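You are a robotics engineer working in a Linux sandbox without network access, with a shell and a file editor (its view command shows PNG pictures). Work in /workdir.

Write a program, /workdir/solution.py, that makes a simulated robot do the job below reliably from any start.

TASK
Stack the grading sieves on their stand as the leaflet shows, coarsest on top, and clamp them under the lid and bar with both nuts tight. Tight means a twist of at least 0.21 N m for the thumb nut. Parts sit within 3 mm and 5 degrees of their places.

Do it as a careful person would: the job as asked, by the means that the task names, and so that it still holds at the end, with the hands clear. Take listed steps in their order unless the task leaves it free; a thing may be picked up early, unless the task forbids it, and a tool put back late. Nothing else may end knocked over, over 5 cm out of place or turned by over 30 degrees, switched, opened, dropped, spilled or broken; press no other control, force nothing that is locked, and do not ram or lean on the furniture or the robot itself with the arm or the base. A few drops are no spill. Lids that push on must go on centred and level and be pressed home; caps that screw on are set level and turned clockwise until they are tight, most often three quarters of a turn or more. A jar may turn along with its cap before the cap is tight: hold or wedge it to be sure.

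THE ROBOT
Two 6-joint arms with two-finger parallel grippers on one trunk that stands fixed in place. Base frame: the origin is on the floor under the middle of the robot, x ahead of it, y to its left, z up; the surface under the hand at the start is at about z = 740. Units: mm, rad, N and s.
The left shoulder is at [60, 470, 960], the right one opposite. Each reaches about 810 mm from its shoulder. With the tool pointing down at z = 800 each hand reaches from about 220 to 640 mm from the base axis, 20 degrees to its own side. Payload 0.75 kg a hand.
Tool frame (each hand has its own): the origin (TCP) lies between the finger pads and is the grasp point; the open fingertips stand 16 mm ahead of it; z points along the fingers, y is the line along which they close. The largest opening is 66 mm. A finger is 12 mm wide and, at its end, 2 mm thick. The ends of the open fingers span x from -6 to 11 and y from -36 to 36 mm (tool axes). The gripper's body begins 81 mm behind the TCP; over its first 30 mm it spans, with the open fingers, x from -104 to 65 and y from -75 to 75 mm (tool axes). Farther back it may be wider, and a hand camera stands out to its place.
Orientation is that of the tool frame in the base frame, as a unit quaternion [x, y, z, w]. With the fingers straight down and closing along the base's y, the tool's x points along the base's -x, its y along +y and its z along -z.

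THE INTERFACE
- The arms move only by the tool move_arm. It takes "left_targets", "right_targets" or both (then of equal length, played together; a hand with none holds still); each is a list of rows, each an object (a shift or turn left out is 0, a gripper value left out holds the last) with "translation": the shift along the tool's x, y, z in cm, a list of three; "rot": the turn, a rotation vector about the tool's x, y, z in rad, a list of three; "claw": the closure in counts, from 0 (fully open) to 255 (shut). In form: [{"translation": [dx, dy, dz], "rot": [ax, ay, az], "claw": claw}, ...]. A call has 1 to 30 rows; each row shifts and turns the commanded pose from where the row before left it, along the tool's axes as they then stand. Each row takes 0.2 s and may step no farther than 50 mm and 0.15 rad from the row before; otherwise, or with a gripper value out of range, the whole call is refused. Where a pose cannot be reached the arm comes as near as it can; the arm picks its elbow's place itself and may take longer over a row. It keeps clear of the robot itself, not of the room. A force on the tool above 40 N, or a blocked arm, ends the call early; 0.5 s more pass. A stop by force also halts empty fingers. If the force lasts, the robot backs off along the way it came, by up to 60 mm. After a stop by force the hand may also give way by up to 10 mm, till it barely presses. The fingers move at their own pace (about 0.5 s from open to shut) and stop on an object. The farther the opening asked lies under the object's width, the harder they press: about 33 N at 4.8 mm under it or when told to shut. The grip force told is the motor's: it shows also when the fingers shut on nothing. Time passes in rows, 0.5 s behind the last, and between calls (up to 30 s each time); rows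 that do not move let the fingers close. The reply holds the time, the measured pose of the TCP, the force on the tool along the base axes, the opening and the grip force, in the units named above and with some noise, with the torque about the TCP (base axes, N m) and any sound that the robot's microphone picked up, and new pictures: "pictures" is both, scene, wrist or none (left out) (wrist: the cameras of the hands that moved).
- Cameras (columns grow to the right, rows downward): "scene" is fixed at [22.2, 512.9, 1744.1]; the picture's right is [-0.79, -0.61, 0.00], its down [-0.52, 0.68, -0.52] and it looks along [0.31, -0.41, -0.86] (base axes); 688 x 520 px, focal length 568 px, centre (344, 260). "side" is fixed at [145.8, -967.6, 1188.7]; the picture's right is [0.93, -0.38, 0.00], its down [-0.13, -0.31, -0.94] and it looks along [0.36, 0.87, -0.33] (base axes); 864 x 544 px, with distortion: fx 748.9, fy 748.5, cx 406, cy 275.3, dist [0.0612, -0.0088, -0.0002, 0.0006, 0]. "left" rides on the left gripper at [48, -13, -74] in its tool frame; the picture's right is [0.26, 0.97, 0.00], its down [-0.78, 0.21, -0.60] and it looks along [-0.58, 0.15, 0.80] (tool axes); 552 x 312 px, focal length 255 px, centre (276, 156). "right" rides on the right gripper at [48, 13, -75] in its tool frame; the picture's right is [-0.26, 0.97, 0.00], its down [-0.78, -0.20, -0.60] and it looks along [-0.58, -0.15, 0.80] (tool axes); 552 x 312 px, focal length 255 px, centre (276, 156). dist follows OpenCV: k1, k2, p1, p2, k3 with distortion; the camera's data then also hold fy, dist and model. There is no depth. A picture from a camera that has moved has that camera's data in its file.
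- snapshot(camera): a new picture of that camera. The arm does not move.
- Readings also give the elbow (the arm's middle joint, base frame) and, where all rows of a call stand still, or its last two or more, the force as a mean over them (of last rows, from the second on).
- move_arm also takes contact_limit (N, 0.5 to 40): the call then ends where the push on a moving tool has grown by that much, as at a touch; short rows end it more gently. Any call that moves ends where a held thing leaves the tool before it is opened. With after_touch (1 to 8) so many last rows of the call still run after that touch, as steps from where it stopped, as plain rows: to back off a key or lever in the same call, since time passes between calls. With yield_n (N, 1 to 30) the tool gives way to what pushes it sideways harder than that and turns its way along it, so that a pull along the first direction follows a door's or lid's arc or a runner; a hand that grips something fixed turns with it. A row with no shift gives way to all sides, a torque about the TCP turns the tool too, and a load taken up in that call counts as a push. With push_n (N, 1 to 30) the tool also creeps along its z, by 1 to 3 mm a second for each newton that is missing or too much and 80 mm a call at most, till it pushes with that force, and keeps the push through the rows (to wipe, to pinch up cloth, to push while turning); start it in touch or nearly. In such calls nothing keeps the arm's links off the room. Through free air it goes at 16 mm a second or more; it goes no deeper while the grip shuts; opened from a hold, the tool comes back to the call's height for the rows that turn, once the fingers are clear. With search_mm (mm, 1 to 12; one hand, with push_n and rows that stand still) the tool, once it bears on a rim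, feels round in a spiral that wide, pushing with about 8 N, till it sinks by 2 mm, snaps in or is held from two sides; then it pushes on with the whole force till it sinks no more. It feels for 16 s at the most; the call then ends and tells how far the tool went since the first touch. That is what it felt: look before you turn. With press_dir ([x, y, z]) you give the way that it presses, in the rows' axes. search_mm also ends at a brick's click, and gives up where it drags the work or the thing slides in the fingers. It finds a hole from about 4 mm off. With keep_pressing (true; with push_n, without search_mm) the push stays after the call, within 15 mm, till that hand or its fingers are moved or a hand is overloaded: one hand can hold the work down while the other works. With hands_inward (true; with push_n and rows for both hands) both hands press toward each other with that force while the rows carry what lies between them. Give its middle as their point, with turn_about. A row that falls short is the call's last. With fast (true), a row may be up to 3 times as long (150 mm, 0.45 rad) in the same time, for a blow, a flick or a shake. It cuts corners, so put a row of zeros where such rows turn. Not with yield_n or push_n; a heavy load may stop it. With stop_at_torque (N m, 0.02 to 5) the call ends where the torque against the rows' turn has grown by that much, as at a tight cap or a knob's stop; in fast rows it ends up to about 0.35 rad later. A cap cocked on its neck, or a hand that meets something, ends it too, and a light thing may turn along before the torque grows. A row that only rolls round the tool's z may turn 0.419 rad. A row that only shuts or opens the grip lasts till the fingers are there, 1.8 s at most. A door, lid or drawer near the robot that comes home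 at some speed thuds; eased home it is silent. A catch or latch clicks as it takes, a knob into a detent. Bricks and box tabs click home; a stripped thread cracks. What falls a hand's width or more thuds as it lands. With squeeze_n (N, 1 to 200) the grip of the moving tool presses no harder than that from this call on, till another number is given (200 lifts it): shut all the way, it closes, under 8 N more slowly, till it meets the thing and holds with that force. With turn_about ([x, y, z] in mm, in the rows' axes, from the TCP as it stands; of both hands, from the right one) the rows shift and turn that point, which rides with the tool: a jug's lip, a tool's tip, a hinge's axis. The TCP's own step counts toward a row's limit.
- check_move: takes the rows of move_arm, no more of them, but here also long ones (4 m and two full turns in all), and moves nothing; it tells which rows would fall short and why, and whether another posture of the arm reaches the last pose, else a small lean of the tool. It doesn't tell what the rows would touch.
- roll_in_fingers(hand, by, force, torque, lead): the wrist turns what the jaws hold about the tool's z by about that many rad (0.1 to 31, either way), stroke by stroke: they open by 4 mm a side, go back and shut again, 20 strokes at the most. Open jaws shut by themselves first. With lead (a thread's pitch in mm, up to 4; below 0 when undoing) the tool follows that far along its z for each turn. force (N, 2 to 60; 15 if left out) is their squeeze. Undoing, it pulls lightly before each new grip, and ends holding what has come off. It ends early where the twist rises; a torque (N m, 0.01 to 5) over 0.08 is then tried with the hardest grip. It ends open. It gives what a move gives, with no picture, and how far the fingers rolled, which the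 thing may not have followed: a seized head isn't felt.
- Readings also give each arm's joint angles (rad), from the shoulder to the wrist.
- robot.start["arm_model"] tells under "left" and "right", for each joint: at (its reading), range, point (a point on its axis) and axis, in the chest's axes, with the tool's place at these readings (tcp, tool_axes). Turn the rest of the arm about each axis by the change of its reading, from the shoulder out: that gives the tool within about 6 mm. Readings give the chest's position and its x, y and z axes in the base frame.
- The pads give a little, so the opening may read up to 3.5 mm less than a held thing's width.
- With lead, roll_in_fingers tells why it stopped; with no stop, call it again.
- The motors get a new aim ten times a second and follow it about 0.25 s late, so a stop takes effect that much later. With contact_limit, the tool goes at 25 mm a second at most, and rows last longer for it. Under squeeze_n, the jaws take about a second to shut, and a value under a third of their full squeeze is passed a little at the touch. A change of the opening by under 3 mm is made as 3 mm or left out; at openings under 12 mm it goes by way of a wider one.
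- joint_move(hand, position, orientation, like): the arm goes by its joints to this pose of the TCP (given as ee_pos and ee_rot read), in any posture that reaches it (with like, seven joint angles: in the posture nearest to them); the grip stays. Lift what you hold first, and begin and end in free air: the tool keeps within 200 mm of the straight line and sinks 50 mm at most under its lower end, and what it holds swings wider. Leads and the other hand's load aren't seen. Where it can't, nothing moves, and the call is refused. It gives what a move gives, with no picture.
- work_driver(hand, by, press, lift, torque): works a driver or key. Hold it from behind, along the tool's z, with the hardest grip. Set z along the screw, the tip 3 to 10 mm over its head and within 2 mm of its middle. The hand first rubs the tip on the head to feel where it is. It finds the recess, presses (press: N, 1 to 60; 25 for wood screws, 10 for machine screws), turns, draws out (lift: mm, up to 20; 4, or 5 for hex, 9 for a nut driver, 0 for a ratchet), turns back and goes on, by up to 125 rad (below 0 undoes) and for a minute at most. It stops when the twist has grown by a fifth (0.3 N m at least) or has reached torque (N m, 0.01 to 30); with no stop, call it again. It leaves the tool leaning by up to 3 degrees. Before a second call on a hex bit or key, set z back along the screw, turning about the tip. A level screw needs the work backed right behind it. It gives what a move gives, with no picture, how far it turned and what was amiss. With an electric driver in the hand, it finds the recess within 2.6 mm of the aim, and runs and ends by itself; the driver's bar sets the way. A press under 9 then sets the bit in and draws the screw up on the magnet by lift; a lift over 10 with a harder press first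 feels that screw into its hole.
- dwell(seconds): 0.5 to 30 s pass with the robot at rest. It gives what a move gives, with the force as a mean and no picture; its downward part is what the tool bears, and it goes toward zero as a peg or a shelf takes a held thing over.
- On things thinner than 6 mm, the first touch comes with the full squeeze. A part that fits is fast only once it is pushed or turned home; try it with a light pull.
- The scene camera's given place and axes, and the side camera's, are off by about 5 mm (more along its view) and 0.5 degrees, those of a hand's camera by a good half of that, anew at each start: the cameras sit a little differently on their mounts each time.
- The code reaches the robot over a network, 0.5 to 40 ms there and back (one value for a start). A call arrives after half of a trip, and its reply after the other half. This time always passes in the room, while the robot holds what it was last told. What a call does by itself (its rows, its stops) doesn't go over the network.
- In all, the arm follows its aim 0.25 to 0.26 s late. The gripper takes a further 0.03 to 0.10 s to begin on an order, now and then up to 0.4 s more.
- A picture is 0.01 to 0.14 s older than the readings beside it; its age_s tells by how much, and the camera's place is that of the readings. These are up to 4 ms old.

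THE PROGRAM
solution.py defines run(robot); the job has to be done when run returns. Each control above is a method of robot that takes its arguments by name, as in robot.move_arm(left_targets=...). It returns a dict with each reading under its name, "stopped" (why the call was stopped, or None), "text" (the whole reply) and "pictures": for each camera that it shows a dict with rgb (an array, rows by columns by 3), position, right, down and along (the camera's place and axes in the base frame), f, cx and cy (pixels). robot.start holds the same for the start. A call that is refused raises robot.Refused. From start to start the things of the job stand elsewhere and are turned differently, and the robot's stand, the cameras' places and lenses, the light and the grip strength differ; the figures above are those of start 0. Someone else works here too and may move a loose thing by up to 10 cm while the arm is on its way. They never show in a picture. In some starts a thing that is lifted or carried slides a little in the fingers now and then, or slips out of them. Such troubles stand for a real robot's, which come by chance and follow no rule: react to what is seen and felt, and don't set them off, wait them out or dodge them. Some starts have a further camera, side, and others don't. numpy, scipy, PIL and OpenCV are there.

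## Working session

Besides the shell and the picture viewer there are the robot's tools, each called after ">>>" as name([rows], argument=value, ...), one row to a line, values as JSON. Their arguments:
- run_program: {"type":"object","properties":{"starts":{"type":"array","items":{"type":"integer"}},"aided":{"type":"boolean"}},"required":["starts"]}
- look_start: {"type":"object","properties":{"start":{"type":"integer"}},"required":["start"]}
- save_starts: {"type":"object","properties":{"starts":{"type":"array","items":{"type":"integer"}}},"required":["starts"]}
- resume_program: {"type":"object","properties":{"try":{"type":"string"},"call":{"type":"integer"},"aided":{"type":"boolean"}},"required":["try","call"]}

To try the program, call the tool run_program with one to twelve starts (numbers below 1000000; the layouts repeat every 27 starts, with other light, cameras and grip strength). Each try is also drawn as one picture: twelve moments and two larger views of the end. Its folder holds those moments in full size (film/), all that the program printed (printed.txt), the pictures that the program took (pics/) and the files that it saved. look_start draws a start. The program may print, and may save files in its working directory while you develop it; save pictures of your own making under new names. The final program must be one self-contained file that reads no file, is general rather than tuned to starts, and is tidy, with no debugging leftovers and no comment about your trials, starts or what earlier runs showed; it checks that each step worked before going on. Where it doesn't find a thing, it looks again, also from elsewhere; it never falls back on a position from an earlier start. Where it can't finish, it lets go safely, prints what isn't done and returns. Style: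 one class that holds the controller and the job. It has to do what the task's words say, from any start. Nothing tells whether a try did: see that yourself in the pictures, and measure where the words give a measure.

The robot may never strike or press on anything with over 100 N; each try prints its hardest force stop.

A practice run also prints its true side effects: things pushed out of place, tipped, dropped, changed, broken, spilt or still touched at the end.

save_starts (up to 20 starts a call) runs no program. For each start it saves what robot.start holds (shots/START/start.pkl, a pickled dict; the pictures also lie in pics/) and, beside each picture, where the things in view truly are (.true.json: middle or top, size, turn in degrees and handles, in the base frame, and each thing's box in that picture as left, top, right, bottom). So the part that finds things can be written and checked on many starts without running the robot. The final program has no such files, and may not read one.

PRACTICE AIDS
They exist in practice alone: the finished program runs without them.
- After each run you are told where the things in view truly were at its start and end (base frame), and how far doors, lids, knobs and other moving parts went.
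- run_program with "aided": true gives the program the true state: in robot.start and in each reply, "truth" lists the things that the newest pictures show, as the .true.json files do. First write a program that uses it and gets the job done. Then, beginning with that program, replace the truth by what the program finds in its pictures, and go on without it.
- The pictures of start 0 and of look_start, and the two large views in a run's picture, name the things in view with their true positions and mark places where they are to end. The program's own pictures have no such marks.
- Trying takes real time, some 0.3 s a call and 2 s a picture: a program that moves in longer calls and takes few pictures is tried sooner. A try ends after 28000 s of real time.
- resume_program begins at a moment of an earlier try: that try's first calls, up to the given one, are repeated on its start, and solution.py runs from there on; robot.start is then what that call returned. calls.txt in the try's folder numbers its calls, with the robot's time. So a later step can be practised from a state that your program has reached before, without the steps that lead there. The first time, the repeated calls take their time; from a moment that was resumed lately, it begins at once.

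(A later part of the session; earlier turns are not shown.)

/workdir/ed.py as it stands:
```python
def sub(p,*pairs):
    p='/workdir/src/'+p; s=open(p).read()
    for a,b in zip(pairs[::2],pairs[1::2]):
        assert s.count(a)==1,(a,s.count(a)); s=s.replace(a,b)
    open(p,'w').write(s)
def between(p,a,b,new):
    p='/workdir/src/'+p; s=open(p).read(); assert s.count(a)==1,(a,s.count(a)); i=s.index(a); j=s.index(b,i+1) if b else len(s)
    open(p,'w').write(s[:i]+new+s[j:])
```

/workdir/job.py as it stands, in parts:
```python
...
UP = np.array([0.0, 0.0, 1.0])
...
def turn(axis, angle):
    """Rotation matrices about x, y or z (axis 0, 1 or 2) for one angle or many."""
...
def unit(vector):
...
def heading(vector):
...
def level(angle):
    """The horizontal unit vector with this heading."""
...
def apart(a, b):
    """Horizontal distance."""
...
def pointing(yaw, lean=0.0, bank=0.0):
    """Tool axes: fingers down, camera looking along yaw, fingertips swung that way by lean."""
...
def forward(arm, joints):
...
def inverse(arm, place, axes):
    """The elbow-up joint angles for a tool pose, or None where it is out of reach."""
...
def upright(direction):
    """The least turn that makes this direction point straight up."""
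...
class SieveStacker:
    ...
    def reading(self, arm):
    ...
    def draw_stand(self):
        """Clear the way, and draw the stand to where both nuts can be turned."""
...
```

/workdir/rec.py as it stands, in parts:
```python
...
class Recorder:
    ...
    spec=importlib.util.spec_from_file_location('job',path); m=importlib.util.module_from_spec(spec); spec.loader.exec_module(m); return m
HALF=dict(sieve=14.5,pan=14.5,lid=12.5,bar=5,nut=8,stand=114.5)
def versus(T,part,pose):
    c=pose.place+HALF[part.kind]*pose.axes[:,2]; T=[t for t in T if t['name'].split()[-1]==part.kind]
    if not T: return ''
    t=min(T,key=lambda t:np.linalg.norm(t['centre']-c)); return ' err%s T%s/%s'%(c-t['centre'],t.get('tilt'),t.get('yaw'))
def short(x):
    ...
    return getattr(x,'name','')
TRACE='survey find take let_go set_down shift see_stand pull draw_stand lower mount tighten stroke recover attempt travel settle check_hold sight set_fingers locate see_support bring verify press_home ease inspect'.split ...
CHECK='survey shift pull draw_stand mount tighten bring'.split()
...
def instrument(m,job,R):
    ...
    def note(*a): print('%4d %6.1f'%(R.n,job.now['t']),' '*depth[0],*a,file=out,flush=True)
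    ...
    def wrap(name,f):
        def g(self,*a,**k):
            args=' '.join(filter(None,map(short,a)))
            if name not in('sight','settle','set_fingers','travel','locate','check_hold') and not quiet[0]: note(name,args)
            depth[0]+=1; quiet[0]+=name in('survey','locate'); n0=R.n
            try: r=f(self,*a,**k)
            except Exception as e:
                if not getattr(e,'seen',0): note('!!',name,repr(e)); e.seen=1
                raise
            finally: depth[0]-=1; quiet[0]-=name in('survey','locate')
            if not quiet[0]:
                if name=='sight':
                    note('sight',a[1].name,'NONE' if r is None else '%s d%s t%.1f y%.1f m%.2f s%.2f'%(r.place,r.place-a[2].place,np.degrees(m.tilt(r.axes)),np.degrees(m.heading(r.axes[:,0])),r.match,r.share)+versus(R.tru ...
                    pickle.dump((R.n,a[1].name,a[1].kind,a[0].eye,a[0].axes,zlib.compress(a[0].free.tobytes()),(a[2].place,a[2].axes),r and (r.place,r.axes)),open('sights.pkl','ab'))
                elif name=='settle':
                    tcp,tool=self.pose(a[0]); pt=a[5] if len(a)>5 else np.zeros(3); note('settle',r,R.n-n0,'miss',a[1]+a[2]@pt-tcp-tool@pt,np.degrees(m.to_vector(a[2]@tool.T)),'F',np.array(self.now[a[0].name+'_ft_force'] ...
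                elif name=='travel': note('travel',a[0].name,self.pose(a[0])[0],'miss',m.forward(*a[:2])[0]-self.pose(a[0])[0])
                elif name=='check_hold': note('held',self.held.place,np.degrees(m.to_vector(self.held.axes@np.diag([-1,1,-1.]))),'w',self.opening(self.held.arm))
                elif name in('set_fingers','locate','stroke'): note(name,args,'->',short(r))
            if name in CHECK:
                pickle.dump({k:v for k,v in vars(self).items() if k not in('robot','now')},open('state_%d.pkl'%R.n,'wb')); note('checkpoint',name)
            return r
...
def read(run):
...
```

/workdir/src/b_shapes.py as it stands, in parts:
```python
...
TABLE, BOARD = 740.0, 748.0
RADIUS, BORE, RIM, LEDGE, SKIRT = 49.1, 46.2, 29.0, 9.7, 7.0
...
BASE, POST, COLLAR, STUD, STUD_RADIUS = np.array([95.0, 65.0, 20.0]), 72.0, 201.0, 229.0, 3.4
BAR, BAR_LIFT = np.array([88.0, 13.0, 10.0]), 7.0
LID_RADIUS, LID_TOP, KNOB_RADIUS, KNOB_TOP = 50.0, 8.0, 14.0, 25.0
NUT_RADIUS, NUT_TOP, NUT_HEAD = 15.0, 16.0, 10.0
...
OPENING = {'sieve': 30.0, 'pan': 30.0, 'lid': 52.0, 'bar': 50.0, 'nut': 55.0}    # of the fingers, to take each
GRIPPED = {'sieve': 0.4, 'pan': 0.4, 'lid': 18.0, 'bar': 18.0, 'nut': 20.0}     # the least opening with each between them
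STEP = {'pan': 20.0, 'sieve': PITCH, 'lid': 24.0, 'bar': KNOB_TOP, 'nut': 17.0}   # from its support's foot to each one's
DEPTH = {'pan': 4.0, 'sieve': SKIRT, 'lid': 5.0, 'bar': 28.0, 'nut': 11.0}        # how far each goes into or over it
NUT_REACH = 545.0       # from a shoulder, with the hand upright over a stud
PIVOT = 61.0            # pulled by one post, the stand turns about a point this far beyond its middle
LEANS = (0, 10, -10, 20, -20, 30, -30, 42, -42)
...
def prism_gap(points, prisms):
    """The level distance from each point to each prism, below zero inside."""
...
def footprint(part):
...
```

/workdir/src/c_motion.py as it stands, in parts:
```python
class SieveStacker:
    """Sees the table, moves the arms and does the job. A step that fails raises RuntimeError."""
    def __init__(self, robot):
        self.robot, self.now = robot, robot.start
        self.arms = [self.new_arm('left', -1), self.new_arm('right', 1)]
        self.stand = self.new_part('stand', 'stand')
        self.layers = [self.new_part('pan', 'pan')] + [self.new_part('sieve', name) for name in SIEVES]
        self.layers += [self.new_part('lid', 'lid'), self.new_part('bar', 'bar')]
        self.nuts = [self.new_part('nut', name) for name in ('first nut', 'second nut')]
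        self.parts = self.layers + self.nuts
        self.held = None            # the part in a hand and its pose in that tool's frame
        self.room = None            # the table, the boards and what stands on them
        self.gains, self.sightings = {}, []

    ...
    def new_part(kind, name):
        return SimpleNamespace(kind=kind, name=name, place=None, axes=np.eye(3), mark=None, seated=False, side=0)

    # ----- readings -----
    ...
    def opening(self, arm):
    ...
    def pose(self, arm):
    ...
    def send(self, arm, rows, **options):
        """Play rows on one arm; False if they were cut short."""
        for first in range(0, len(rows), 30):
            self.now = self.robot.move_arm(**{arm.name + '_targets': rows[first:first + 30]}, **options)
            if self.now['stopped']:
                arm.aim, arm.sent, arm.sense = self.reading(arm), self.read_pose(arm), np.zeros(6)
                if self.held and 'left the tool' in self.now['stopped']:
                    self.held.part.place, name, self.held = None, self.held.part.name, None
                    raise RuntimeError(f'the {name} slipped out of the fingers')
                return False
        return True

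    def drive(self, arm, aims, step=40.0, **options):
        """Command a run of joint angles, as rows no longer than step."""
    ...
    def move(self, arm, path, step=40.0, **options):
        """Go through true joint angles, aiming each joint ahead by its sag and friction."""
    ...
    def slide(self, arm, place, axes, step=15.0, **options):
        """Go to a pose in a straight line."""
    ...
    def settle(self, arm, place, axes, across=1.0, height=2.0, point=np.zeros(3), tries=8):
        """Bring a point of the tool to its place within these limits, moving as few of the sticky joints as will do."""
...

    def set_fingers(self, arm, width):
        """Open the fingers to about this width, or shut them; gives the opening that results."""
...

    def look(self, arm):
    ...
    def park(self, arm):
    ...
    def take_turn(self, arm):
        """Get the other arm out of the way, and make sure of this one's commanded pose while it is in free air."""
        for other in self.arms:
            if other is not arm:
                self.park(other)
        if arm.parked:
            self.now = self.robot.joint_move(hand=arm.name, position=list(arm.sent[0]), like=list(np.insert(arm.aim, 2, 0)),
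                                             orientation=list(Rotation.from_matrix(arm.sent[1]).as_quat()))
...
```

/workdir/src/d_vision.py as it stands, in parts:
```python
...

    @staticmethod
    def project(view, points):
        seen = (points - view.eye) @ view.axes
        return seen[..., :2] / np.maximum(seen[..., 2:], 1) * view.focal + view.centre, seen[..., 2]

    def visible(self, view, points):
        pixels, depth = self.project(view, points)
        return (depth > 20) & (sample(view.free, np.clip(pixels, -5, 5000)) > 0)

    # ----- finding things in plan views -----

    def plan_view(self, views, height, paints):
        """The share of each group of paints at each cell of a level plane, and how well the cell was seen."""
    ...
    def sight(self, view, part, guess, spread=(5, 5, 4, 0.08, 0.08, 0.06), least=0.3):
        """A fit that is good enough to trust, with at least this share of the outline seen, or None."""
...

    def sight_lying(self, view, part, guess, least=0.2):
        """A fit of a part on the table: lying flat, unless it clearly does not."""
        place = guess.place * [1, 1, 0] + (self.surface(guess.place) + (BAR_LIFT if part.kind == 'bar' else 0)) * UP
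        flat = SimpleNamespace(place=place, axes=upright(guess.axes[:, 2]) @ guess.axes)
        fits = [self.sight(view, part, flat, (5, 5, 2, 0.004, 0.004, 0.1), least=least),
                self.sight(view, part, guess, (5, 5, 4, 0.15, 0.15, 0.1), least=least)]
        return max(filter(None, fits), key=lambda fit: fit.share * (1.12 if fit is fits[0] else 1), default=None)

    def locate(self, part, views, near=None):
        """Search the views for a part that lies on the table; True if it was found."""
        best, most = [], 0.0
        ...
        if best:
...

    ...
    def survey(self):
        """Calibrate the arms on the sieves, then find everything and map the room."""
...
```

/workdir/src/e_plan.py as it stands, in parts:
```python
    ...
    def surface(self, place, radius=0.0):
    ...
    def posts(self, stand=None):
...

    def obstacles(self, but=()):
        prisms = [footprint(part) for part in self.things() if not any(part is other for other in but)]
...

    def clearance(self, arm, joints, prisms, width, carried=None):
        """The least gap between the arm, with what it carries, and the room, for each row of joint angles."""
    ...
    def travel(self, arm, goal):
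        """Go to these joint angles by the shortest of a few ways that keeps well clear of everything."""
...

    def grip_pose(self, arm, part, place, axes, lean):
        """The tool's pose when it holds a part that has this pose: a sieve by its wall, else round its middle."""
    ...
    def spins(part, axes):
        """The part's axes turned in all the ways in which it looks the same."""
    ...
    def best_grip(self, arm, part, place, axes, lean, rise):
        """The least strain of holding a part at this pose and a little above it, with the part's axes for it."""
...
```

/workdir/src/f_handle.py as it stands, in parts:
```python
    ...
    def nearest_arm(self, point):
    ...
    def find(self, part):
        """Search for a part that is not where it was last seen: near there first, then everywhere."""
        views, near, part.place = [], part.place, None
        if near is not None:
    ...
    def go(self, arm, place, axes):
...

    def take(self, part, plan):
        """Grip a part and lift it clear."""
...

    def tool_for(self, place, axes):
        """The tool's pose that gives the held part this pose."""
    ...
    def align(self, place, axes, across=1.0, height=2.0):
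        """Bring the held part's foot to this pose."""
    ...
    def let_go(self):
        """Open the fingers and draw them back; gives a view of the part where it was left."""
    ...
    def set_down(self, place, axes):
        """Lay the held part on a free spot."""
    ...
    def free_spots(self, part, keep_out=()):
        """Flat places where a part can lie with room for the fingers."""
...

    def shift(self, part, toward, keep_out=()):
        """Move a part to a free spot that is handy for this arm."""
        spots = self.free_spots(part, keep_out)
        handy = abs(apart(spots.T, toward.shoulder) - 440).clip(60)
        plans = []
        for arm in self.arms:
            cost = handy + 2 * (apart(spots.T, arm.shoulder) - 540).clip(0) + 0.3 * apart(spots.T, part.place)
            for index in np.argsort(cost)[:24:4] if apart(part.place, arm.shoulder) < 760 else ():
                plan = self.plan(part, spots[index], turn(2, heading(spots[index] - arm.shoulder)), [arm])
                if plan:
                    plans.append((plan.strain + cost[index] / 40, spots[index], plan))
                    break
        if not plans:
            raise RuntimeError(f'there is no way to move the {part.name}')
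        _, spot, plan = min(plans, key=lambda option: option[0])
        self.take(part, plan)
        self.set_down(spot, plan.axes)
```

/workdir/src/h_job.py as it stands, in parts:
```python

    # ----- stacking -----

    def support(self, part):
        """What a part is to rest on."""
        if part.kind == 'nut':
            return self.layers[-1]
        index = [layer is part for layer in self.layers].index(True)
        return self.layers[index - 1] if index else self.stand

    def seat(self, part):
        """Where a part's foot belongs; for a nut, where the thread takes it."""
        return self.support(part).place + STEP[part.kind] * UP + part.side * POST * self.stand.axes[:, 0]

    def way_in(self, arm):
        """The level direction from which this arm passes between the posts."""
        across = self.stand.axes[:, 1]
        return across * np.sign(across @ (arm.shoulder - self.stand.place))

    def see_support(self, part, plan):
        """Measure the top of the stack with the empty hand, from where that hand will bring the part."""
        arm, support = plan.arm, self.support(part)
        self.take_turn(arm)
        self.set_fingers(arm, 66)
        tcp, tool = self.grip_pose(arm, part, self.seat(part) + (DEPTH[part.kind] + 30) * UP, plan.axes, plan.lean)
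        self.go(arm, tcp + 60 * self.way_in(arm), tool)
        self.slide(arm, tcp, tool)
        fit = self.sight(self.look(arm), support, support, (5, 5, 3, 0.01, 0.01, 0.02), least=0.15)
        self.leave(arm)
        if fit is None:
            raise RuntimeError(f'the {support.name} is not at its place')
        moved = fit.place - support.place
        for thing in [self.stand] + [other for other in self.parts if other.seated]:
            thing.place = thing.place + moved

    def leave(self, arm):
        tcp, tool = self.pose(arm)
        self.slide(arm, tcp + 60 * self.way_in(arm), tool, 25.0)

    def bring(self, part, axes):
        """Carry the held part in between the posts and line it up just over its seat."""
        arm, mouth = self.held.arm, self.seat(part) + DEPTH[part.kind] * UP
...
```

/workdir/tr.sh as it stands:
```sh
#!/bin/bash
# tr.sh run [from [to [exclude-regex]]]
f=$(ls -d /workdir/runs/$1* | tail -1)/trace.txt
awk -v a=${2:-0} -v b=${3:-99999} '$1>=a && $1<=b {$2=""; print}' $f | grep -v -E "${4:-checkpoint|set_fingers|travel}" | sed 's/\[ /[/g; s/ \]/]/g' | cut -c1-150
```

```bash
cd /workdir; cat > /tmp/e.py <<'E'
import sys; sys.path.insert(0,'/workdir')
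from ed import *
sub('b_shapes.py',"NUT_REACH = 545.0 ","NUT_REACH = 540.0 ",
"PIVOT = 61.0 ","STROKE, TWIST = 5.6, 0.26       # one turn of the wrist on a nut, and the torque (N m) that ends it\nPIVOT = 61.0 ")
sub('c_motion.py',"mark=None, seated=False, side=0)","mark=None,\n                               seated=False, side=0, tight=False)",
"""        self.room = None """,
"""        self.active = self.arms[0]  # the arm whose turn it is
        self.room = None """,
"""        for other in self.arms:
            if other is not arm:
                self.park(other)
""","""        for other in self.arms:
            if other is not arm:
                self.park(other)
        self.active = arm
""",
"""    def set_fingers(self""",'''    def roll(self, arm, angle, pace, **options):
        """Turn the tool about its own axis, clockwise as seen from the wrist; False if it was stopped."""
        count, aim = int(abs(angle) / pace) + 1, arm.aim
        arm.aim, arm.sent = aim + [0, 0, 0, 0, 0, arm.sign * angle], (arm.sent[0], arm.sent[1] @ turn(2, angle))
        if self.send(arm, [{'rot': [0, 0, angle / count]}] * count, **options):
            return True
        self.drive(arm, [np.r_[aim[:5], arm.aim[5]]])
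        return False

    def set_fingers(self''')
between('e_plan.py','    def grip_pose(','    @staticmethod\n    def spins','''    @staticmethod
    def pad(arm, part):
        """The point of a part that lies between the pads: a sieve is held by its wall, all else round its middle."""
        return np.array({'lid': (0, 0, KNOB_TOP - 5.5), 'bar': (0, 0, 9), 'nut': (0, 0, 11.5)}.get(
            part.kind, (0, arm.sign * 47.6, RIM - 7)))

    def grip_pose(self, arm, part, place, axes, lean):
        """The tool's pose when it holds a part that has this pose."""
        tool = axes @ pointing(0, lean)
        return place + axes @ self.pad(arm, part) - 8 * tool[:, 2], tool

''')
between('d_vision.py','    def sight_lying(','    def locate(','''    def sight_lying(self, view, part, guess, least=0.2):
        """A fit of a resting part: lying flat, unless it clearly does not."""
        flat = SimpleNamespace(place=guess.place, axes=upright(guess.axes[:, 2]) @ guess.axes)
        if not self.on_stand(guess.place):
            flat.place = guess.place * [1, 1, 0] + (self.surface(guess.place) + (BAR_LIFT if part.kind == 'bar' else 0)) * UP
        fits = [self.sight(view, part, flat, (5, 5, 2, 0.004, 0.004, 0.1), least=least),
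                self.sight(view, part, guess, (5, 5, 4, 0.15, 0.15, 0.1), least=least)]
        return max(filter(None, fits), key=lambda fit: fit.share * (1.12 if fit is fits[0] else 1), default=None)

''')
sub('e_plan.py',"""    def obstacles(self""",'''    def on_stand(self, place):
        return self.stand.place is not None and prism_gap(place, footprint(self.stand))[0] < 0

    def obstacles(self''')
between('f_handle.py','    def take(self','    def tool_for(','''    def way_out(self, arm, place):
        """The level way out from between the posts for a hand at this place."""
        across = self.stand.axes[:, 1]
        return across * np.sign(across @ (place - self.stand.place + 10 * unit(arm.shoulder - place)))

    def enter(self, arm, place, axes):
        """Go to a pose, the last of the way sideways if it lies between the posts."""
        if self.on_stand(place) and place[2] < TABLE + STUD + 10:
            self.go(arm, place + 70 * self.way_out(arm, place), axes)
            if not self.slide(arm, place, axes):
                raise RuntimeError(f'the {arm.name} hand met something at the stand')
        else:
            self.go(arm, place, axes)

    def leave(self, arm):
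        tcp, tool = self.pose(arm)
        if self.on_stand(tcp) and tcp[2] < TABLE + STUD + 10:
            self.slide(arm, tcp + 70 * self.way_out(arm, tcp), tool, 20.0)

    def take(self, part, plan):
        """Come down on a part with two looks on the way, grip it and lift it clear."""
        arm = plan.arm
        self.take_turn(arm)
        self.set_fingers(arm, OPENING[part.kind])
        part.axes = self.best_grip(arm, part, part.place, part.axes, plan.lean, 45)[1]
        for back, approach in ((80, self.enter), (36, self.slide)):
            tcp, tool = self.grip_pose(arm, part, part.place, part.axes, plan.lean)
            approach(arm, tcp - back * tool[:, 2], tool)
            fit = self.sight_lying(self.look(arm), part, part)
            if fit is None:
                self.find(part)
                raise RuntimeError(f'the {part.name} was not at its place')
            part.place, part.axes = fit.place, fit.axes
        self.grasp(part, plan, 45)

    def grasp(self, part, plan, rise):
        arm = plan.arm
        tcp, tool = self.grip_pose(arm, part, part.place, part.axes, plan.lean)
        self.settle(arm, tcp - 26 * tool[:, 2], tool, 2.0, 5.0)
        if not self.slide(arm, tcp, tool):
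            raise RuntimeError(f'the fingers met something at the {part.name}')
        self.settle(arm, tcp, tool, 1.5, 1.5)
        tcp, tool = self.pose(arm)
        if self.set_fingers(arm, 0) < GRIPPED[part.kind]:
            raise RuntimeError(f'the fingers missed the {part.name}')
        place, axes = tool.T @ (part.place - tcp), tool.T @ part.axes
        place[1] = -axes[1] @ self.pad(arm, part)
        self.held = SimpleNamespace(part=part, arm=arm, lean=plan.lean, place=place, axes=axes, seen=False)
        self.slide(arm, tcp + rise * UP, tool)
        self.check_hold()

    def held_pose(self):
        tcp, tool = self.pose(self.held.arm)
        return SimpleNamespace(place=tcp + tool @ self.held.place, axes=tool @ self.held.axes)

    def check_hold(self):
        """See how the part sits in the fingers: as before, unless it has clearly slid."""
        held, view = self.held, self.look(self.held.arm)
        if self.opening(held.arm) < GRIPPED[held.part.kind]:
            self.lose()
        modes = np.kron(np.eye(2), view.tool)
        same = held.seen and self.sight(view, held.part, self.held_pose(), modes * (0.4, 0.3, 0.4, 0.006, 0.006, 0.004), 0.12)
        slid = self.sight(view, held.part, self.held_pose(), modes * (4, 1.2, 2.5, 0.03, 0.07, 0.03), 0.12)
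        fit = same if same and not (slid and slid.share > 1.15 * same.share) else slid
        held.seen = bool(fit)
        if fit:
            held.place, held.axes = view.tool.T @ (fit.place - view.tcp), view.tool.T @ fit.axes

    def lose(self):
        part, part.place, self.held = self.held.part, self.held_pose().place, None
        part.lost = True
        raise RuntimeError(f'the {part.name} slipped out of the fingers')

''')
sub('c_motion.py',"""                    self.held.part.place, name, self.held = None, self.held.part.name, None
                    raise RuntimeError(f'the {name} slipped out of the fingers')
""","""                    self.lose()
""","seated=False, side=0, tight=False)","lost=False, seated=False, side=0, tight=False)")
sub('f_handle.py',"views, near, part.place = [], part.place, None","views, near, part.place, part.lost = [], part.place, None, False")
between('f_handle.py','    def shift(self','ZZZ' and None,'''    def shift(self, part, toward, keep_out=()):
        """Move a part to a free spot that is handy for this arm."""
        spots = self.free_spots(part, keep_out)
        handy = abs(apart(spots.T, toward.shoulder) - 440).clip(60)
        plans = []
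        for arm in self.arms:
            cost = handy + 2 * (apart(spots.T, arm.shoulder) - 540).clip(0) + 0.3 * apart(spots.T, part.place)
            for index in np.argsort(cost)[:24:4] if apart(part.place, arm.shoulder) < 760 else ():
                plan = self.plan(part, spots[index], turn(2, heading(spots[index] - arm.shoulder)), [arm])
                if plan:
                    plans.append((plan.strain + cost[index] / 40, spots[index], plan))
                    break
        if not plans:
            raise RuntimeError(f'there is no way to move the {part.name}')
        _, spot, plan = min(plans, key=lambda option: option[0])
        self.take(part, plan)
        self.set_down(spot, plan.axes)

    def set_aside(self):
        """Lay the held part on the nearest free spot that its present grip allows."""
        held, here = self.held, self.held_pose().place
        spots = self.free_spots(held.part)
        cost = apart(spots.T, here) + 3 * (apart(spots.T, held.arm.shoulder) - 500).clip(0)
        for spot in spots[np.argsort(cost)[:90:3]]:
            strain, axes = self.best_grip(held.arm, held.part, spot, turn(2, heading(spot - held.arm.shoulder)), held.lean, 50)
            if strain < 8:
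                return self.set_down(spot, axes)
        raise RuntimeError(f'there is no room to lay the {held.part.name} down')
''')
open('/workdir/src/h_job.py','w').write('''
    # ----- stacking -----

    def support(self, part):
        """What a part is to rest on."""
        if part.kind == 'nut':
            return self.layers[-1]
        index = [layer is part for layer in self.layers].index(True)
        return self.layers[index - 1] if index else self.stand

    def seat(self, part):
        """Where a part's foot belongs; for a nut, where the thread takes it."""
        if part.kind == 'bar':
            return self.stand.place + COLLAR * UP
        support = self.support(part)
        return support.place + STEP[part.kind] * UP + part.side * POST * support.axes[:, 0]

    def misfit(self, part, pose, seat):
        """How high the worse side of a part stands over its seat, and the level way to its low side."""
        slope = pose.axes[:, 2] * [1, 1, 0] * {'bar': POST, 'nut': NUT_RADIUS}.get(part.kind, BORE)
        return pose.place[2] - seat[2] + np.linalg.norm(slope), slope / max(np.linalg.norm(slope), 1.5)

    def shift_stack(self, by):
        for thing in [self.stand] + [part for part in self.parts if part.seated]:
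            thing.place = thing.place + by

    def see_studs(self, view, spread):
        fit = self.sight(view, self.new_part('studs', 'studs'), self.stand, spread, least=0.2)
        if fit is None:
            raise RuntimeError('the studs are not to be seen')
        self.stand.place, self.stand.axes = fit.place, turn(2, heading(fit.axes[:, 0]))

    def see_support(self, part, plan):
        """Measure the top of the stack with the empty hand, from where that hand will bring the part."""
        arm, support = plan.arm, self.support(part)
        self.take_turn(arm)
        self.set_fingers(arm, 66)
        tcp, tool = self.grip_pose(arm, part, self.seat(part) + (DEPTH[part.kind] + 30) * UP, plan.axes, plan.lean)
        if part.kind == 'bar':
            self.go(arm, tcp - 90 * plan.axes[:, 0], tool)
            self.see_studs(self.look(arm), (5, 5, 3, 0.003, 0.003, 0.04))
        self.enter(arm, tcp, tool)
        view = self.look(arm)
        self.leave(arm)
        fit = self.sight(view, support, support, (5, 5, 3, 0.01, 0.01, 0.02), least=0.15)
        if fit is None:
            raise RuntimeError(f'the {support.name} is not at its place')
        self.shift_stack(fit.place - support.place)
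        support.axes = turn(2, heading(fit.axes[:, 0]))
        if part.kind == 'bar':
            self.see_studs(view, (3, 3, 0.7, 0.002, 0.002, 0.002))
            plan.axes = max(self.spins(part, self.stand.axes), key=lambda axes: axes[:, 0] @ plan.axes[:, 0])

    def bring(self, part, axes):
        """Carry the held part to just over its seat."""
        arm, mouth = self.held.arm, self.seat(part) + DEPTH[part.kind] * UP
        tcp, tool = self.tool_for(mouth + 25 * UP, axes)
        aside = 85 * self.way_out(arm, tcp)
        self.go(arm, tcp + aside, tool)
        self.check_hold()
        if not self.held.seen:
            raise RuntimeError(f'it is unclear how the {part.name} sits in the fingers')
        self.slide(arm, *self.tool_for(mouth + 20 * UP, axes))
        self.slide(arm, *self.tool_for(mouth + 6 * UP, axes), 8.0)

    def lower(self, part, axes, offset):
        """Lower the held part into its seat; where it catches, lift it and try a little to the side."""
        arm, depth, seat = self.held.arm, DEPTH[part.kind], self.seat(part)
        for attempt in range(8):
            self.check_hold()
            self.align(seat + offset + (depth + 4) * UP, axes, 0.8)
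            for height in (depth - 9, 0) if part.kind == 'bar' else (0,):
                self.slide(arm, *self.tool_for(seat + offset + (height - 3) * UP, axes), 4.0)
                self.check_hold()
                over, low_side = self.misfit(part, self.held_pose(), seat + height * UP)
                if over > CAUGHT[part.kind]:
                    break
            else:
                return offset
            hinted = part.kind not in ('bar', 'nut') and np.linalg.norm(low_side) > 0.9 and attempt < 3
            offset = offset + 2 * low_side if hinted else 2 * (1 + attempt // 5) * level(2.4 * attempt)
            self.slide(arm, *self.tool_for(seat + offset + (depth + 6) * UP, axes), 8.0)
        raise RuntimeError(f'the {part.name} does not go into its seat')

    def plan_mount(self, part):
        """A way to take a part and seat it, after moving it nearer if need be."""
        for _ in range(3):
            plan = self.plan(part, self.seat(part), self.stand.axes)
            if plan and plan.strain < 9:
                return plan
            self.shift(part, self.nearest_arm(self.seat(part)))
        raise RuntimeError(f'no arm can bring the {part.name} to its place')

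    def mount(self, part):
        """Take a part, set it on the stack and see that it sits."""
        plan, offset = self.plan_mount(part), np.zeros(3)
        self.see_support(part, plan)
        self.take(part, plan)
        self.bring(part, plan.axes)
        for _ in range(3):
            offset = self.lower(part, plan.axes, offset)
            fit = self.sight_lying(self.let_go(), part, part)
            if fit is None:
                raise RuntimeError(f'the {part.name} is not at its place')
            part.place, part.axes = fit.place, fit.axes
            over, low_side = self.misfit(part, fit, self.seat(part))
            if over < CAUGHT[part.kind] and apart(fit.place, self.seat(part)) < 5:
                part.place, part.axes, part.seated = self.seat(part), turn(2, heading(fit.axes[:, 0])), True
                return self.leave(plan.arm)
            offset = offset + 2 * low_side
            self.grasp(part, plan, DEPTH[part.kind] + 4)
        raise RuntimeError(f'the {part.name} does not stay in its seat')

    # ----- clamping -----

    def choose_stud(self, nut):
        """Give a nut the stud that is still free, or the one that suits the pair."""
        other = self.nuts[nut is self.nuts[0]]
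        if other.seated:
            nut.side = -other.side
        else:
            bar = self.layers[-1]
            nut.side = 1 if (nut.place - (bar.place if other.place is None else other.place)) @ bar.axes[:, 0] > 0 else -1

    def over_nut(self, arm, nut, rise):
        """Joint angles for an upright hand round a nut, with the wrist wound back."""
        place = nut.place * [1, 1, 0] + (self.layers[-1].place[2] + BAR[2] + 21.5 + rise) * UP
        joints = inverse(arm, place, pointing(heading(place - arm.shoulder)))
        if joints is None:
            raise RuntimeError(f'the {nut.name} is out of reach')
        return np.r_[joints[:5], -arm.sign * STROKE / 2]

    def see_nut(self, arm, nut):
        fit = self.sight(self.look(arm), nut, nut, (3, 3, 3, 0.01, 0.01, 0.1), least=0.2)
        if fit is None:
            raise RuntimeError(f'the {nut.name} is not on its stud')
        self.shift_stack((fit.place - nut.place) * [1, 1, 0])
        nut.place = fit.place

    def stroke(self, arm, nut, angle, pace):
        """Grip a nut, turn it, let go and wind back; True if it resisted."""
        self.settle(arm, *forward(arm, self.over_nut(arm, nut, 0)), 1.0, 1.5)
        if self.set_fingers(arm, 0) < GRIPPED['nut']:
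            raise RuntimeError(f'the fingers missed the {nut.name}')
        start = arm.aim[5]
        resisted = not self.roll(arm, angle, pace, stop_at_torque=TWIST)
        self.set_fingers(arm, OPENING['nut'])
        self.roll(arm, arm.sign * (start - arm.aim[5]), 0.4)
        self.see_nut(arm, nut)
        return resisted

    def tighten(self, nut):
        """Run a nut down its stud till it resists twice over, with its foot on the bar."""
        arm = self.nearest_arm(nut.place)
        self.take_turn(arm)
        self.set_fingers(arm, OPENING['nut'])
        self.travel(arm, self.over_nut(arm, nut, 27))
        self.see_nut(arm, nut)
        self.move(arm, [self.over_nut(arm, nut, rise) for rise in (24, 0)], 8.0)
        for _ in range(12):
            if self.stroke(arm, nut, STROKE, 0.2) and self.stroke(arm, nut, 0.8, 0.05):
                nut.tight = nut.place[2] < self.layers[-1].place[2] + BAR[2] + 4
                break
        self.move(arm, [self.over_nut(arm, nut, 27)], 15.0)
        if not nut.tight:
            raise RuntimeError(f'the {nut.name} does not run down tight')

    # ----- the job -----

    def carry_on(self):
        """Do whatever is still to do, in order."""
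        if self.room is None:
            self.survey()
        for part in [self.stand] + self.parts:
            if part.lost or part.place is None:
                self.find(part)
        if not self.layers[0].seated:
            self.draw_stand()
        for part in self.parts:
            if not part.seated:
                if part.kind == 'nut':
                    self.choose_stud(part)
                self.mount(part)
            if part.kind == 'nut' and not part.tight:
                self.tighten(part)

    def recover(self):
        """Get the hand empty and clear after a step has failed."""
        arm = self.active
        if not self.held:
            self.set_fingers(arm, min(self.opening(arm) + 25, 66))
        tcp, tool = self.pose(arm)
        if self.clearance(arm, self.joints(arm), self.obstacles(), self.opening(arm), self.held)[0] < 20:
            self.slide(arm, tcp + 25 * (UP if self.held else unit(UP - tool[:, 2])), tool)
        self.leave(arm)
        if self.held:
            self.set_aside()

    def work(self):
        """Do the job, taking it up again after each setback that has not come too often."""
        setbacks = []
        while len(setbacks) < 20 and max(map(setbacks.count, setbacks), default=0) < 4:
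            try:
                if setbacks:
                    self.recover()
                self.carry_on()
                break
            except (RuntimeError, self.robot.Refused) as trouble:
                print('Setback:', trouble)
                setbacks.append(str(trouble))
        self.finish()

    def finish(self):
        """Leave the hands empty and clear, and tell what is not done."""
        undone = [f'the {part.name} is not in place' for part in self.parts if not part.seated]
        undone += [f'the {nut.name} is not tight' for nut in self.nuts if not nut.tight]
        for step in [self.recover] * bool(undone) + [lambda arm=arm: self.park(arm) for arm in self.arms]:
            try:
                step()
            except (RuntimeError, self.robot.Refused) as trouble:
                print('Setback:', trouble)
        print('Not done: ' + '; '.join(undone) if undone else 'The sieves are stacked and clamped.')


def run(robot):
    SieveStacker(robot).work()
''')
sub('b_shapes.py',"STROKE, TWIST","CAUGHT = {'pan': 3.0, 'sieve': 4.0, 'lid': 3.5, 'bar': 5.5, 'nut': 5.5}          # standing higher than this, it has caught\nSTROKE, TWIST")
E
python /tmp/e.py; python build.py; python -c "import job"; python t10.py 014_start27 014_start30 014_start32 014_start34 014_start36 014_start39
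```

```text
014_start27 n [33, 35] miss [1.  1.9 3.2] cpu 39.8
    sta[-1  2  0] pan[0 2 1] pur[ 0 -1  1] blu[0 3 1] gre[-2 -2  0] yel[0 2 0] ora[-1 -1  1] red[-2 -1  1] lid[0 3 0] bar[-1  2  0] fir[-1  0  0] sec[-1  1  0]
014_start30 n [32, 33] miss [1.1 1.9 4.1] cpu 36.9
    sta[-6 -1  0] pan[-7 -3  1] pur[ 0 -2  1] blu[-7 -1 -1] gre[ 0 -4  1] yel[-6 -2  0] ora[-1 -2  1] red[-2 -4  0] lid[-5 -4 -3] bar[-7 -1  0] fir[-3  0  0] sec[-5 -3  0]
014_start32 n [33, 34] miss [1.  1.8 2.7] cpu 41.7
    sta[3 3 0] pan[4 4 1] pur[3 1 1] blu[5 4 0] gre[ 1  1 -2] yel[3 4 0] ora[2 2 0] red[3 2 1] lid[4 5 0] bar[5 3 0] fir[2 1 0] sec[3 1 0]
014_start34 n [38, 26] miss [0.9 1.7 3.6] cpu 41.9
    sta[-8  2  0] pan[-8  2  1] pur[-6 -2  2] blu[-6  1  1] gre[-6 -1  1] yel[-7  2  0] ora[-7 -1  1] red[-8  0  1] lid[-6  1  1] bar[-5  3  0] fir[-8  1  0] sec[-7  0  0]
014_start36 n [36, 21] miss [0.8 1.5 4.6] cpu 46.1
    sta[0 1 0] pan[2 1 1] pur[-2 -1  1] blu[3 2 0] gre[-3  0 -1] yel[1 2 0] ora[1 0 1] red[-1  0  0] lid[3 4 1] bar[2 1 0] fir[0 0 0] sec[-1  0  0]
014_start39 n [40, 27] miss [1.1 1.8 4.9] cpu 42.6
    sta[-1  5  1] pan[-1  3  1] pur[-4  3  1] blu[1 4 1] gre[-5  4  0] yel[0 5 0] ora[-4  3  1] red[-4  4  0] lid[3 5 1] bar[1 4 0] fir[-1  3  0] sec[-4  3 -1]
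```

```bash
cd /workdir; python - <<'E'
s=open('rec.py').read()
s=s.replace("HALF=dict(sieve=14.5,pan=14.5,lid=12.5,bar=5,nut=8,stand=114.5)","HALF=dict(sieve=14.5,pan=14.5,lid=12.5,bar=5,nut=8,stand=114.5,studs=114.5)")
s=s.replace("t['name'].split()[-1]==part.kind]","t['name'].split()[-1]==part.kind.replace('studs','stand')]")
s=s.replace("verify press_home ease inspect'","grasp set_aside misfit roll'")
s=s.replace("'locate','check_hold') and","'locate','check_hold','misfit','roll','stroke') and")
s=s.replace("                elif name in('set_fingers'","                elif name=='misfit': note('misfit',a[0].name,'%.1f'%r[0],r[1])\n                elif name=='roll' and a[1]>0: note('roll',r,'q%.2f'%self.reading(a[0])[5],'M',self.now[a[0].name+'_moment'],'w',self.opening(a[0]))\n                elif name in('set_fingers'")
s=s.replace("""' err%s T%s/%s'%(c-t['centre'],t.get('tilt'),t.get('yaw'))""","""' err%s T%s/%s'%(c-t['centre'],t.get('tilt'),t.get('yaw'))""")
open('rec.py','w').write(s)
E
cat > solution.py <<'E'
import sys; sys.path.insert(0,'/workdir')
import rec
def run(robot): rec.run(robot)
E
```

```text
(no output)
```

>>> run_program(starts=[0], aided=true)

```text
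start 0: the program ran to its end; ended at 1086 s after 697 calls; force stops 0; side effects: none; picture: runs/018_start0/film.png
truly, at the start (base frame, mm): sieve stand middle [564.0, 32.0, 854.0], turned -87.0 degrees; catch pan middle [457.0, -235.0, 762.0], turned -88.0 degrees; grading sieve middle [368.0, 417.0, 762.0], turned -130.0 degrees; grading sieve middle [461.0, -371.0, 762.0], turned -88.0 degrees; grading sieve middle [648.0, 413.0, 762.0], turned 162.0 degrees; grading sieve middle [403.0, -69.0, 754.0], turned -35.0 degrees; grading sieve middle [468.0, 258.0, 762.0], turned -89.0 degrees; grading sieve middle [603.0, 260.0, 762.0], turned -89.0 degrees; sieve lid middle [646.0, -412.0, 760.0], turned 40.0 degrees; clamp bar middle [359.0, -306.0, 760.0], turned -88.0 degrees; thumb nut middle [443.0, 108.0, 748.0], turned -97.0 degrees; thumb nut middle [428.0, 38.0, 748.0], turned -37.0 degrees; parts board middle [494.0, -302.0, 747.0], turned -88.0 degrees; parts board middle [502.0, 327.0, 744.0], turned -89.0 degrees
truly, at the end (base frame, mm): sieve stand middle [406.0, 4.0, 854.0], turned -99.0 degrees; catch pan middle [407.0, 4.0, 774.0], turned 5.0 degrees; grading sieve middle [407.0, 4.0, 796.0], turned 121.0 degrees; grading sieve middle [407.0, 3.0, 818.0], turned 6.0 degrees; grading sieve middle [408.0, 3.0, 840.0], turned 158.0 degrees; grading sieve middle [407.0, 3.0, 862.0], turned 29.0 degrees; grading sieve middle [408.0, 3.0, 884.0], turned 160.0 degrees; grading sieve middle [408.0, 3.0, 906.0], turned -105.0 degrees; sieve lid middle [409.0, 3.0, 927.0], turned 121.0 degrees; clamp bar middle [406.0, 4.0, 946.0], turned -98.0 degrees; thumb nut middle [461.0, 75.0, 768.0], turned -41.0 degrees; thumb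 nut middle [378.0, 206.0, 756.0], turned 28.0 degrees; parts board middle [502.0, 327.0, 744.0], turned -89.0 degrees; parts board middle [496.0, -304.0, 747.0], turned -88.0 degrees
Setback: the bar does not go into its seat
Setback: the first nut is not at its place
Setback: the first nut was not at its place
Setback: there is no way to move the first nut
Setback: there is no way to move the first nut
Setback: there is no way to move the first nut
Setback: there is no way to move the first nut
Not done: the first nut is not in place; the second nut is not in place; the first nut is not tight; the second nut is not tight
real 1856 s cpu 64 s
```

```bash
cd /workdir; grep -n -E "mount|!!|STOPPED|SOUND|misfit|pull |shift" runs/018_start0/trace.txt | cut -d: -f2- | awk '{$2=""; print}' | cut -c1-110 | grep -v checkpoint
```

```text
46  shift yellow right
63  shift second nut left
84  shift first nut left
106  pull
112  STOPPED stopped in row 25 (right hand): the held thing left the tool; the commanded pose is now the measu
123  pull
140  pull
152  mount pan
184  misfit pan 6.4 [-1. -0.3 0. ]
192  misfit pan 1.3 [-0.2 -0.2 0. ]
195  misfit pan 1.7 [-0.1 -0. 0. ]
196  mount purple
231  misfit purple 1.2 [-0.2 0.3 0. ]
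234  misfit purple 0.9 [-0.1 -0. 0. ]
235  mount blue
264  misfit blue -0.6 [-0.1 -0. 0. ]
267  misfit blue -0.2 [-0. -0. 0.]
268  mount green
295  misfit green -1.0 [0. 0.2 0. ]
298  misfit green -0.7 [-0. 0. 0.]
299  mount yellow
333  misfit yellow -1.0 [-0.2 -0.2 0. ]
336  misfit yellow -0.3 [-0.1 -0. 0. ]
337  mount orange
371  misfit orange -1.1 [0.1 0.1 0. ]
374  misfit orange -1.2 [-0. -0. 0.]
375  mount red
403  misfit red -0.4 [-0.2 0.1 0. ]
406  misfit red -0.5 [0.1 0. 0. ]
407  mount lid
440  misfit lid -2.0 [-0. -0.1 0. ]
443  misfit lid -1.7 [0. 0.1 0. ]
444  mount bar
469  misfit bar 10.7 [-0.4 -0.3 0. ]
477  misfit bar 10.9 [-0.5 -0.2 0. ]
482  misfit bar 11.0 [-0.5 -0.3 0. ]
486  misfit bar -5.7 [0.1 0.5 0. ]
488  misfit bar 7.9 [-0.6 -0.6 0. ]
500  misfit bar 10.4 [-0.1 1. 0. ]
505  misfit bar 12.3 [-0.6 -0.4 0. ]
510  misfit bar 11.8 [-0.5 -0.7 0. ]
517  misfit bar 11.4 [-0.7 -0.7 0. ]
518  !! lower RuntimeError('the bar does not go into its seat')
526  mount bar
564  misfit bar 10.7 [-0.8 -0.4 0. ]
571  misfit bar -2.6 [0. 0.1 0. ]
573  misfit bar 1.1 [-0.2 -0.3 0. ]
576  misfit bar 0.4 [-0. -0. 0.]
576  mount first nut
606  misfit first nut 11.2 [-0.2 0.1 0. ]
618  misfit first nut 10.7 [-0.1 0.2 0. ]
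630  misfit first nut 10.0 [-0.2 0.2 0. ]
642  misfit first nut 16.7 [-0.3 0.3 0. ]
654  misfit first nut 4.8 [-0.2 0.1 0. ]
655  SOUND heard: thud
657  !! mount RuntimeError('the first nut is not at its place')
658  mount first nut
691  !! take RuntimeError('the first nut was not at its place')
692  mount first nut
692  shift first nut left
692  !! shift RuntimeError('there is no way to move the first nut')
693  mount first nut
693  shift first nut left
693  !! shift RuntimeError('there is no way to move the first nut')
694  mount first nut
694  shift first nut left
694  !! shift RuntimeError('there is no way to move the first nut')
695  mount first nut
695  shift first nut left
695  !! shift RuntimeError('there is no way to move the first nut')
```

View /workdir/runs/018_start0/film.png

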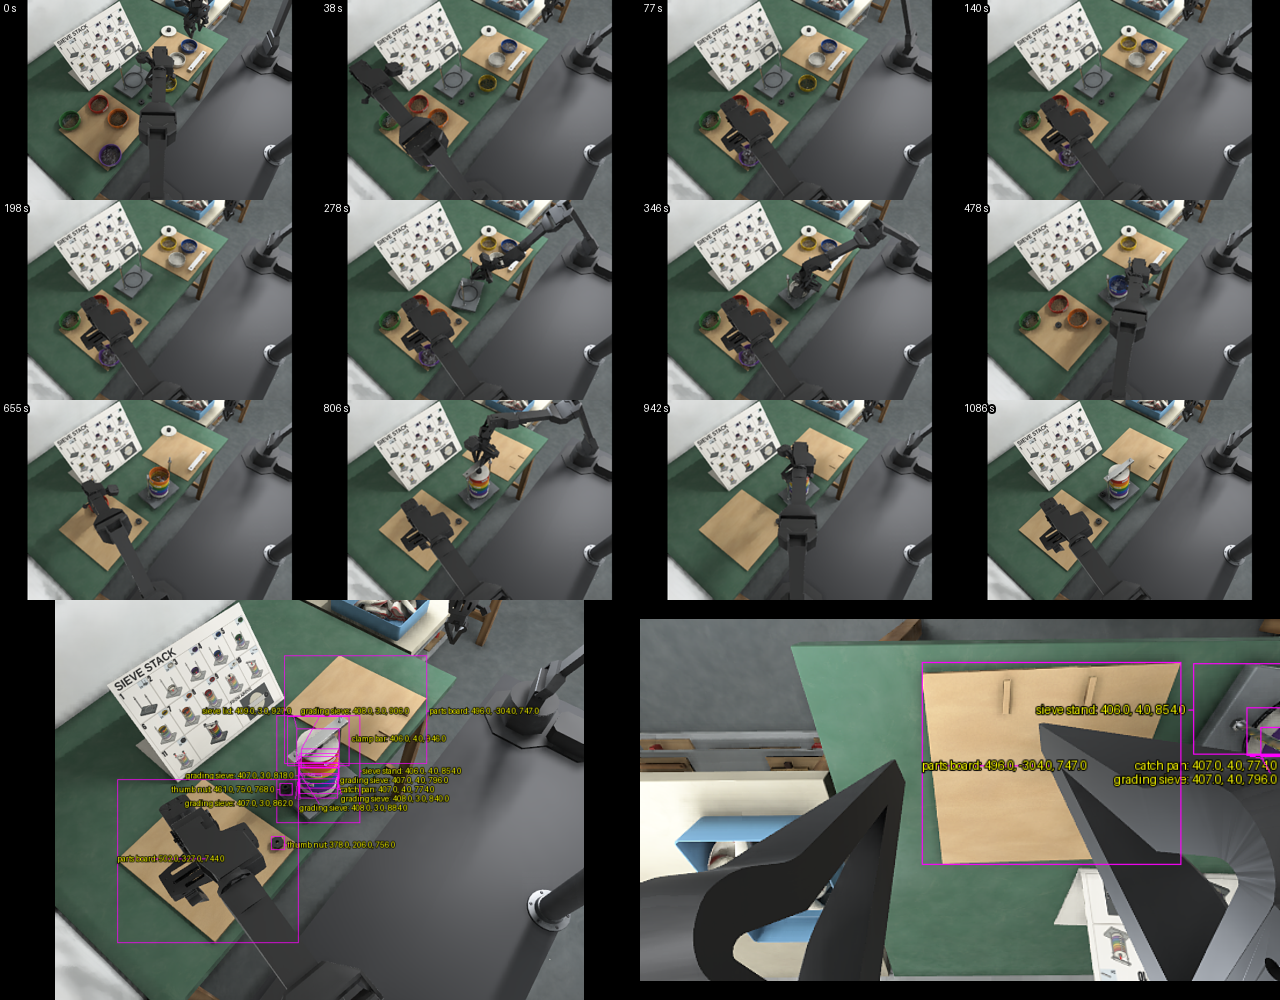

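```bash
cd /workdir; ./tr.sh 018 440 490 'checkpoint|set_fingers|travel|held'
```

```text
440  sight lid [410.6 1.6 911.9] d[-0. 0. 0.] t0.2 y82.7 m0.62 s0.31 err[-1.4 3.6 -2.6] T0/122.0
440  sight lid [410.6 1.6 911.9] d[-0. 0. -0.] t0.2 y82.7 m0.62 s0.31 err[-1.4 3.6 -2.6] T0/122.0
440  misfit lid -2.0 [-0. -0.1 0.]
440  let_go
443  sight lid [411.7 2.9 912.3] d[1. 1.3 0.3] t0.1 y82.7 m0.78 s0.57 err[-1.3 3.9 -2.2] T0/122.0
443  sight lid [411.4 2.4 911.6] d[0.8 0.8 -0.3] t1.5 y82.7 m0.81 s0.59 err[-1.7 3.1 -2.9] T0/122.0
443  misfit lid -1.7 [0. 0.1 0.]
444  mount bar
444  see_support bar plan(right lean 20 strain 1.0)
447  sight studs [408.4 5.9 736.6] d[-2.1 4.6 -1.4] t0.0 y82.4 m0.58 s0.58 err[-1.6 4.9 -2.9] T0/-98.0
449  sight lid [412. 2. 911.8] d[1.6 0.6 -2.2] t0.8 y82.7 m0.88 s0.58 err[-1.1 2.8 -2.7] T0/122.0
449  sight studs [408.7 7.1 734.5] d[-1.3 0.6 0.2] t0.0 y82.4 m0.68 s0.34 err[-1.3 6.1 -5.] T0/-98.0
449  take bar plan(right lean 20 strain 1.0)
452  sight bar [359.5 -302.3 753.] d[1.5 1.4 -2.] t0.0 y92.2 m1.00 s0.69 err[0.5 3.7 -2.] T0/-88.0
452  sight bar [359.4 -302.4 752.8] d[1.4 1.3 -2.4] t1.2 y92.3 m1.00 s0.68 err[0.5 3.6 -2.2] T0/-88.0
454  sight bar [359.7 -303. 752.9] d[0.2 -0.7 -2.1] t0.0 y92.1 m0.99 s0.69 err[0.7 3. -2.1] T0/-88.0
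454  sight bar [359.6 -303. 753.] d[0.1 -0.7 0.] t0.8 y92.1 m0.99 s0.69 err[0.7 3. -2.] T0/-88.0
454  grasp bar plan(right lean 20 strain 1.0) 45
456  settle True 2 miss [-1.1 -1.3 1.6] [-0.2 1. 0.5] F [2.2 -0.5 2.5]
459  settle True 2 miss [0.3 -0.2 0.9] [0.3 -0.4 -0.5] F [-1.9 -0.4 -0.5]
462  sight bar [362.2 -303.4 796.6] d[0.1 -0.3 -0.5] t0.5 y91.5 m0.68 s0.26 err[0.1 2.6 -2.4] T1/-89.0
462  bring bar
464  sight bar [324.5 14.6 986.8] d[0. 0. 0.1] t0.2 y82.5 m0.74 s0.28 err[-1.5 3.6 -3.2] T0/-98.0
464  sight bar [324.4 13.7 986.9] d[-0.1 -0.8 0.3] t0.2 y82.6 m0.72 s0.26 err[-1.6 2.7 -3.1] T0/-98.0
466  lower bar [0. 0. 0.]
467  sight bar [408. 6.8 966.2] d[-0. 0. 0.] t0.7 y82.6 m0.74 s0.28 err[-2. 3.9 -3.8] T1/-98.0
467  sight bar [407.8 6.1 966.4] d[-0.2 -0.7 0.2] t0.6 y82.6 m0.78 s0.29 err[-2.2 3.2 -3.6] T1/-98.0
467  settle True 0 miss [0.7 0.3 1.3] [0.6 -0.2 -0.2] F [11.1 15.1 1.7]
469  sight bar [409.1 7.4 964.5] d[0. -0.2 -0.1] t0.6 y82.5 m0.76 s0.29 err[-1.9 3.4 -4.5] T0/-98.0
469  sight bar [408.9 6.5 964.7] d[-0.2 -1.1 0.1] t0.8 y82.7 m0.73 s0.27 err[-2.1 2.5 -4.3] T0/-98.0
469  misfit bar 10.7 [-0.4 -0.3 0.]
471  sight bar [409.6 5.9 966.4] d[-0.1 -0. 0.1] t0.6 y82.4 m0.76 s0.29 err[-2.4 3.9 -3.6] T1/-98.0
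471  sight bar [409.3 4.8 966.6] d[-0.3 -1.1 0.4] t0.4 y82.5 m0.78 s0.29 err[-2.7 2.9 -3.4] T1/-98.0
475  settle True 4 miss [-0.8 0.1 1.3] [0.4 -0.4 0.2] F [-1.6 -3.4 -1.2]
477  sight bar [411.5 7.3 964.7] d[-0. -0.2 0.1] t0.6 y82.3 m0.74 s0.28 err[-1.6 3.3 -4.3] T0/-98.0
477  sight bar [411.4 7. 964.8] d[-0.1 -0.6 0.2] t0.5 y82.4 m0.74 s0.28 err[-1.7 3. -4.2] T0/-98.0
477  misfit bar 10.9 [-0.5 -0.2 0.]
479  sight bar [407.7 6.8 968.8] d[-0. -0. 0.1] t0.3 y82.5 m0.74 s0.28 err[-2.3 3.8 -3.2] T1/-98.0
479  sight bar [407.6 6.2 968.9] d[-0.1 -0.6 0.1] t0.3 y82.5 m0.76 s0.29 err[-2.4 3.3 -3.1] T1/-98.0
480  settle True 1 miss [-0.6 -0.1 -1.8] [-0.1 0.1 0.2] F [-2. -2.3 -1.4]
482  sight bar [408.8 10.1 964.6] d[-0. -0.3 0.] t0.7 y82.2 m0.68 s0.26 err[-2.3 3. -4.4] T0/-98.0
482  sight bar [408.6 9.1 964.8] d[-0.2 -1.3 0.2] t0.8 y82.3 m0.68 s0.26 err[-2.5 2.1 -4.2] T0/-98.0
482  misfit bar 11.0 [-0.5 -0.3 0.]
484  sight bar [408.5 5. 965.9] d[-0. -0.1 0.1] t0.5 y82.5 m0.74 s0.28 err[-2.5 3. -4.1] T1/-98.0
484  sight bar [408.3 3.9 966.1] d[-0.3 -1.2 0.3] t0.3 y82.6 m0.71 s0.27 err[-2.7 1.9 -3.9] T1/-98.0
484  settle True 0 miss [0.4 0.2 1.6] [0.5 -0.1 -0.2] F [1.5 3.9 -6.]
486  sight bar [408. 3.1 948.] d[-0. -0. -0.1] t0.7 y82.2 m0.66 s0.25 err[-1.9 3.1 -3.] T1/-98.0
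486  sight bar [407.9 2.3 948.2] d[-0.2 -0.8 0.1] t0.6 y82.3 m0.68 s0.26 err[-2.1 2.3 -2.8] T1/-98.0
486  misfit bar -5.7 [0.1 0.5 0.]
488  sight bar [410. 4.2 942.2] d[0. -0.1 -0.] t1.0 y82.3 m0.66 s0.25 err[-1. 3.1 -3.8] T1/-98.0
488  sight bar [410.1 4.2 942.2] d[0.1 -0. -0.1] t0.9 y82.3 m0.68 s0.26 err[-0.9 3.1 -3.8] T1/-98.0
488  misfit bar 7.9 [-0.6 -0.6 0.]
490  sight bar [408.8 4.7 961.8] d[-0. 0. 0.1] t1.0 y82.3 m0.76 s0.29 err[-2.2 3.7 -3.2] T1/-98.0
490  sight bar [408.7 4.1 961.9] d[-0.1 -0.5 0.3] t0.9 y82.4 m0.74 s0.28 err[-2.3 3.2 -3.1] T1/-98.0
```

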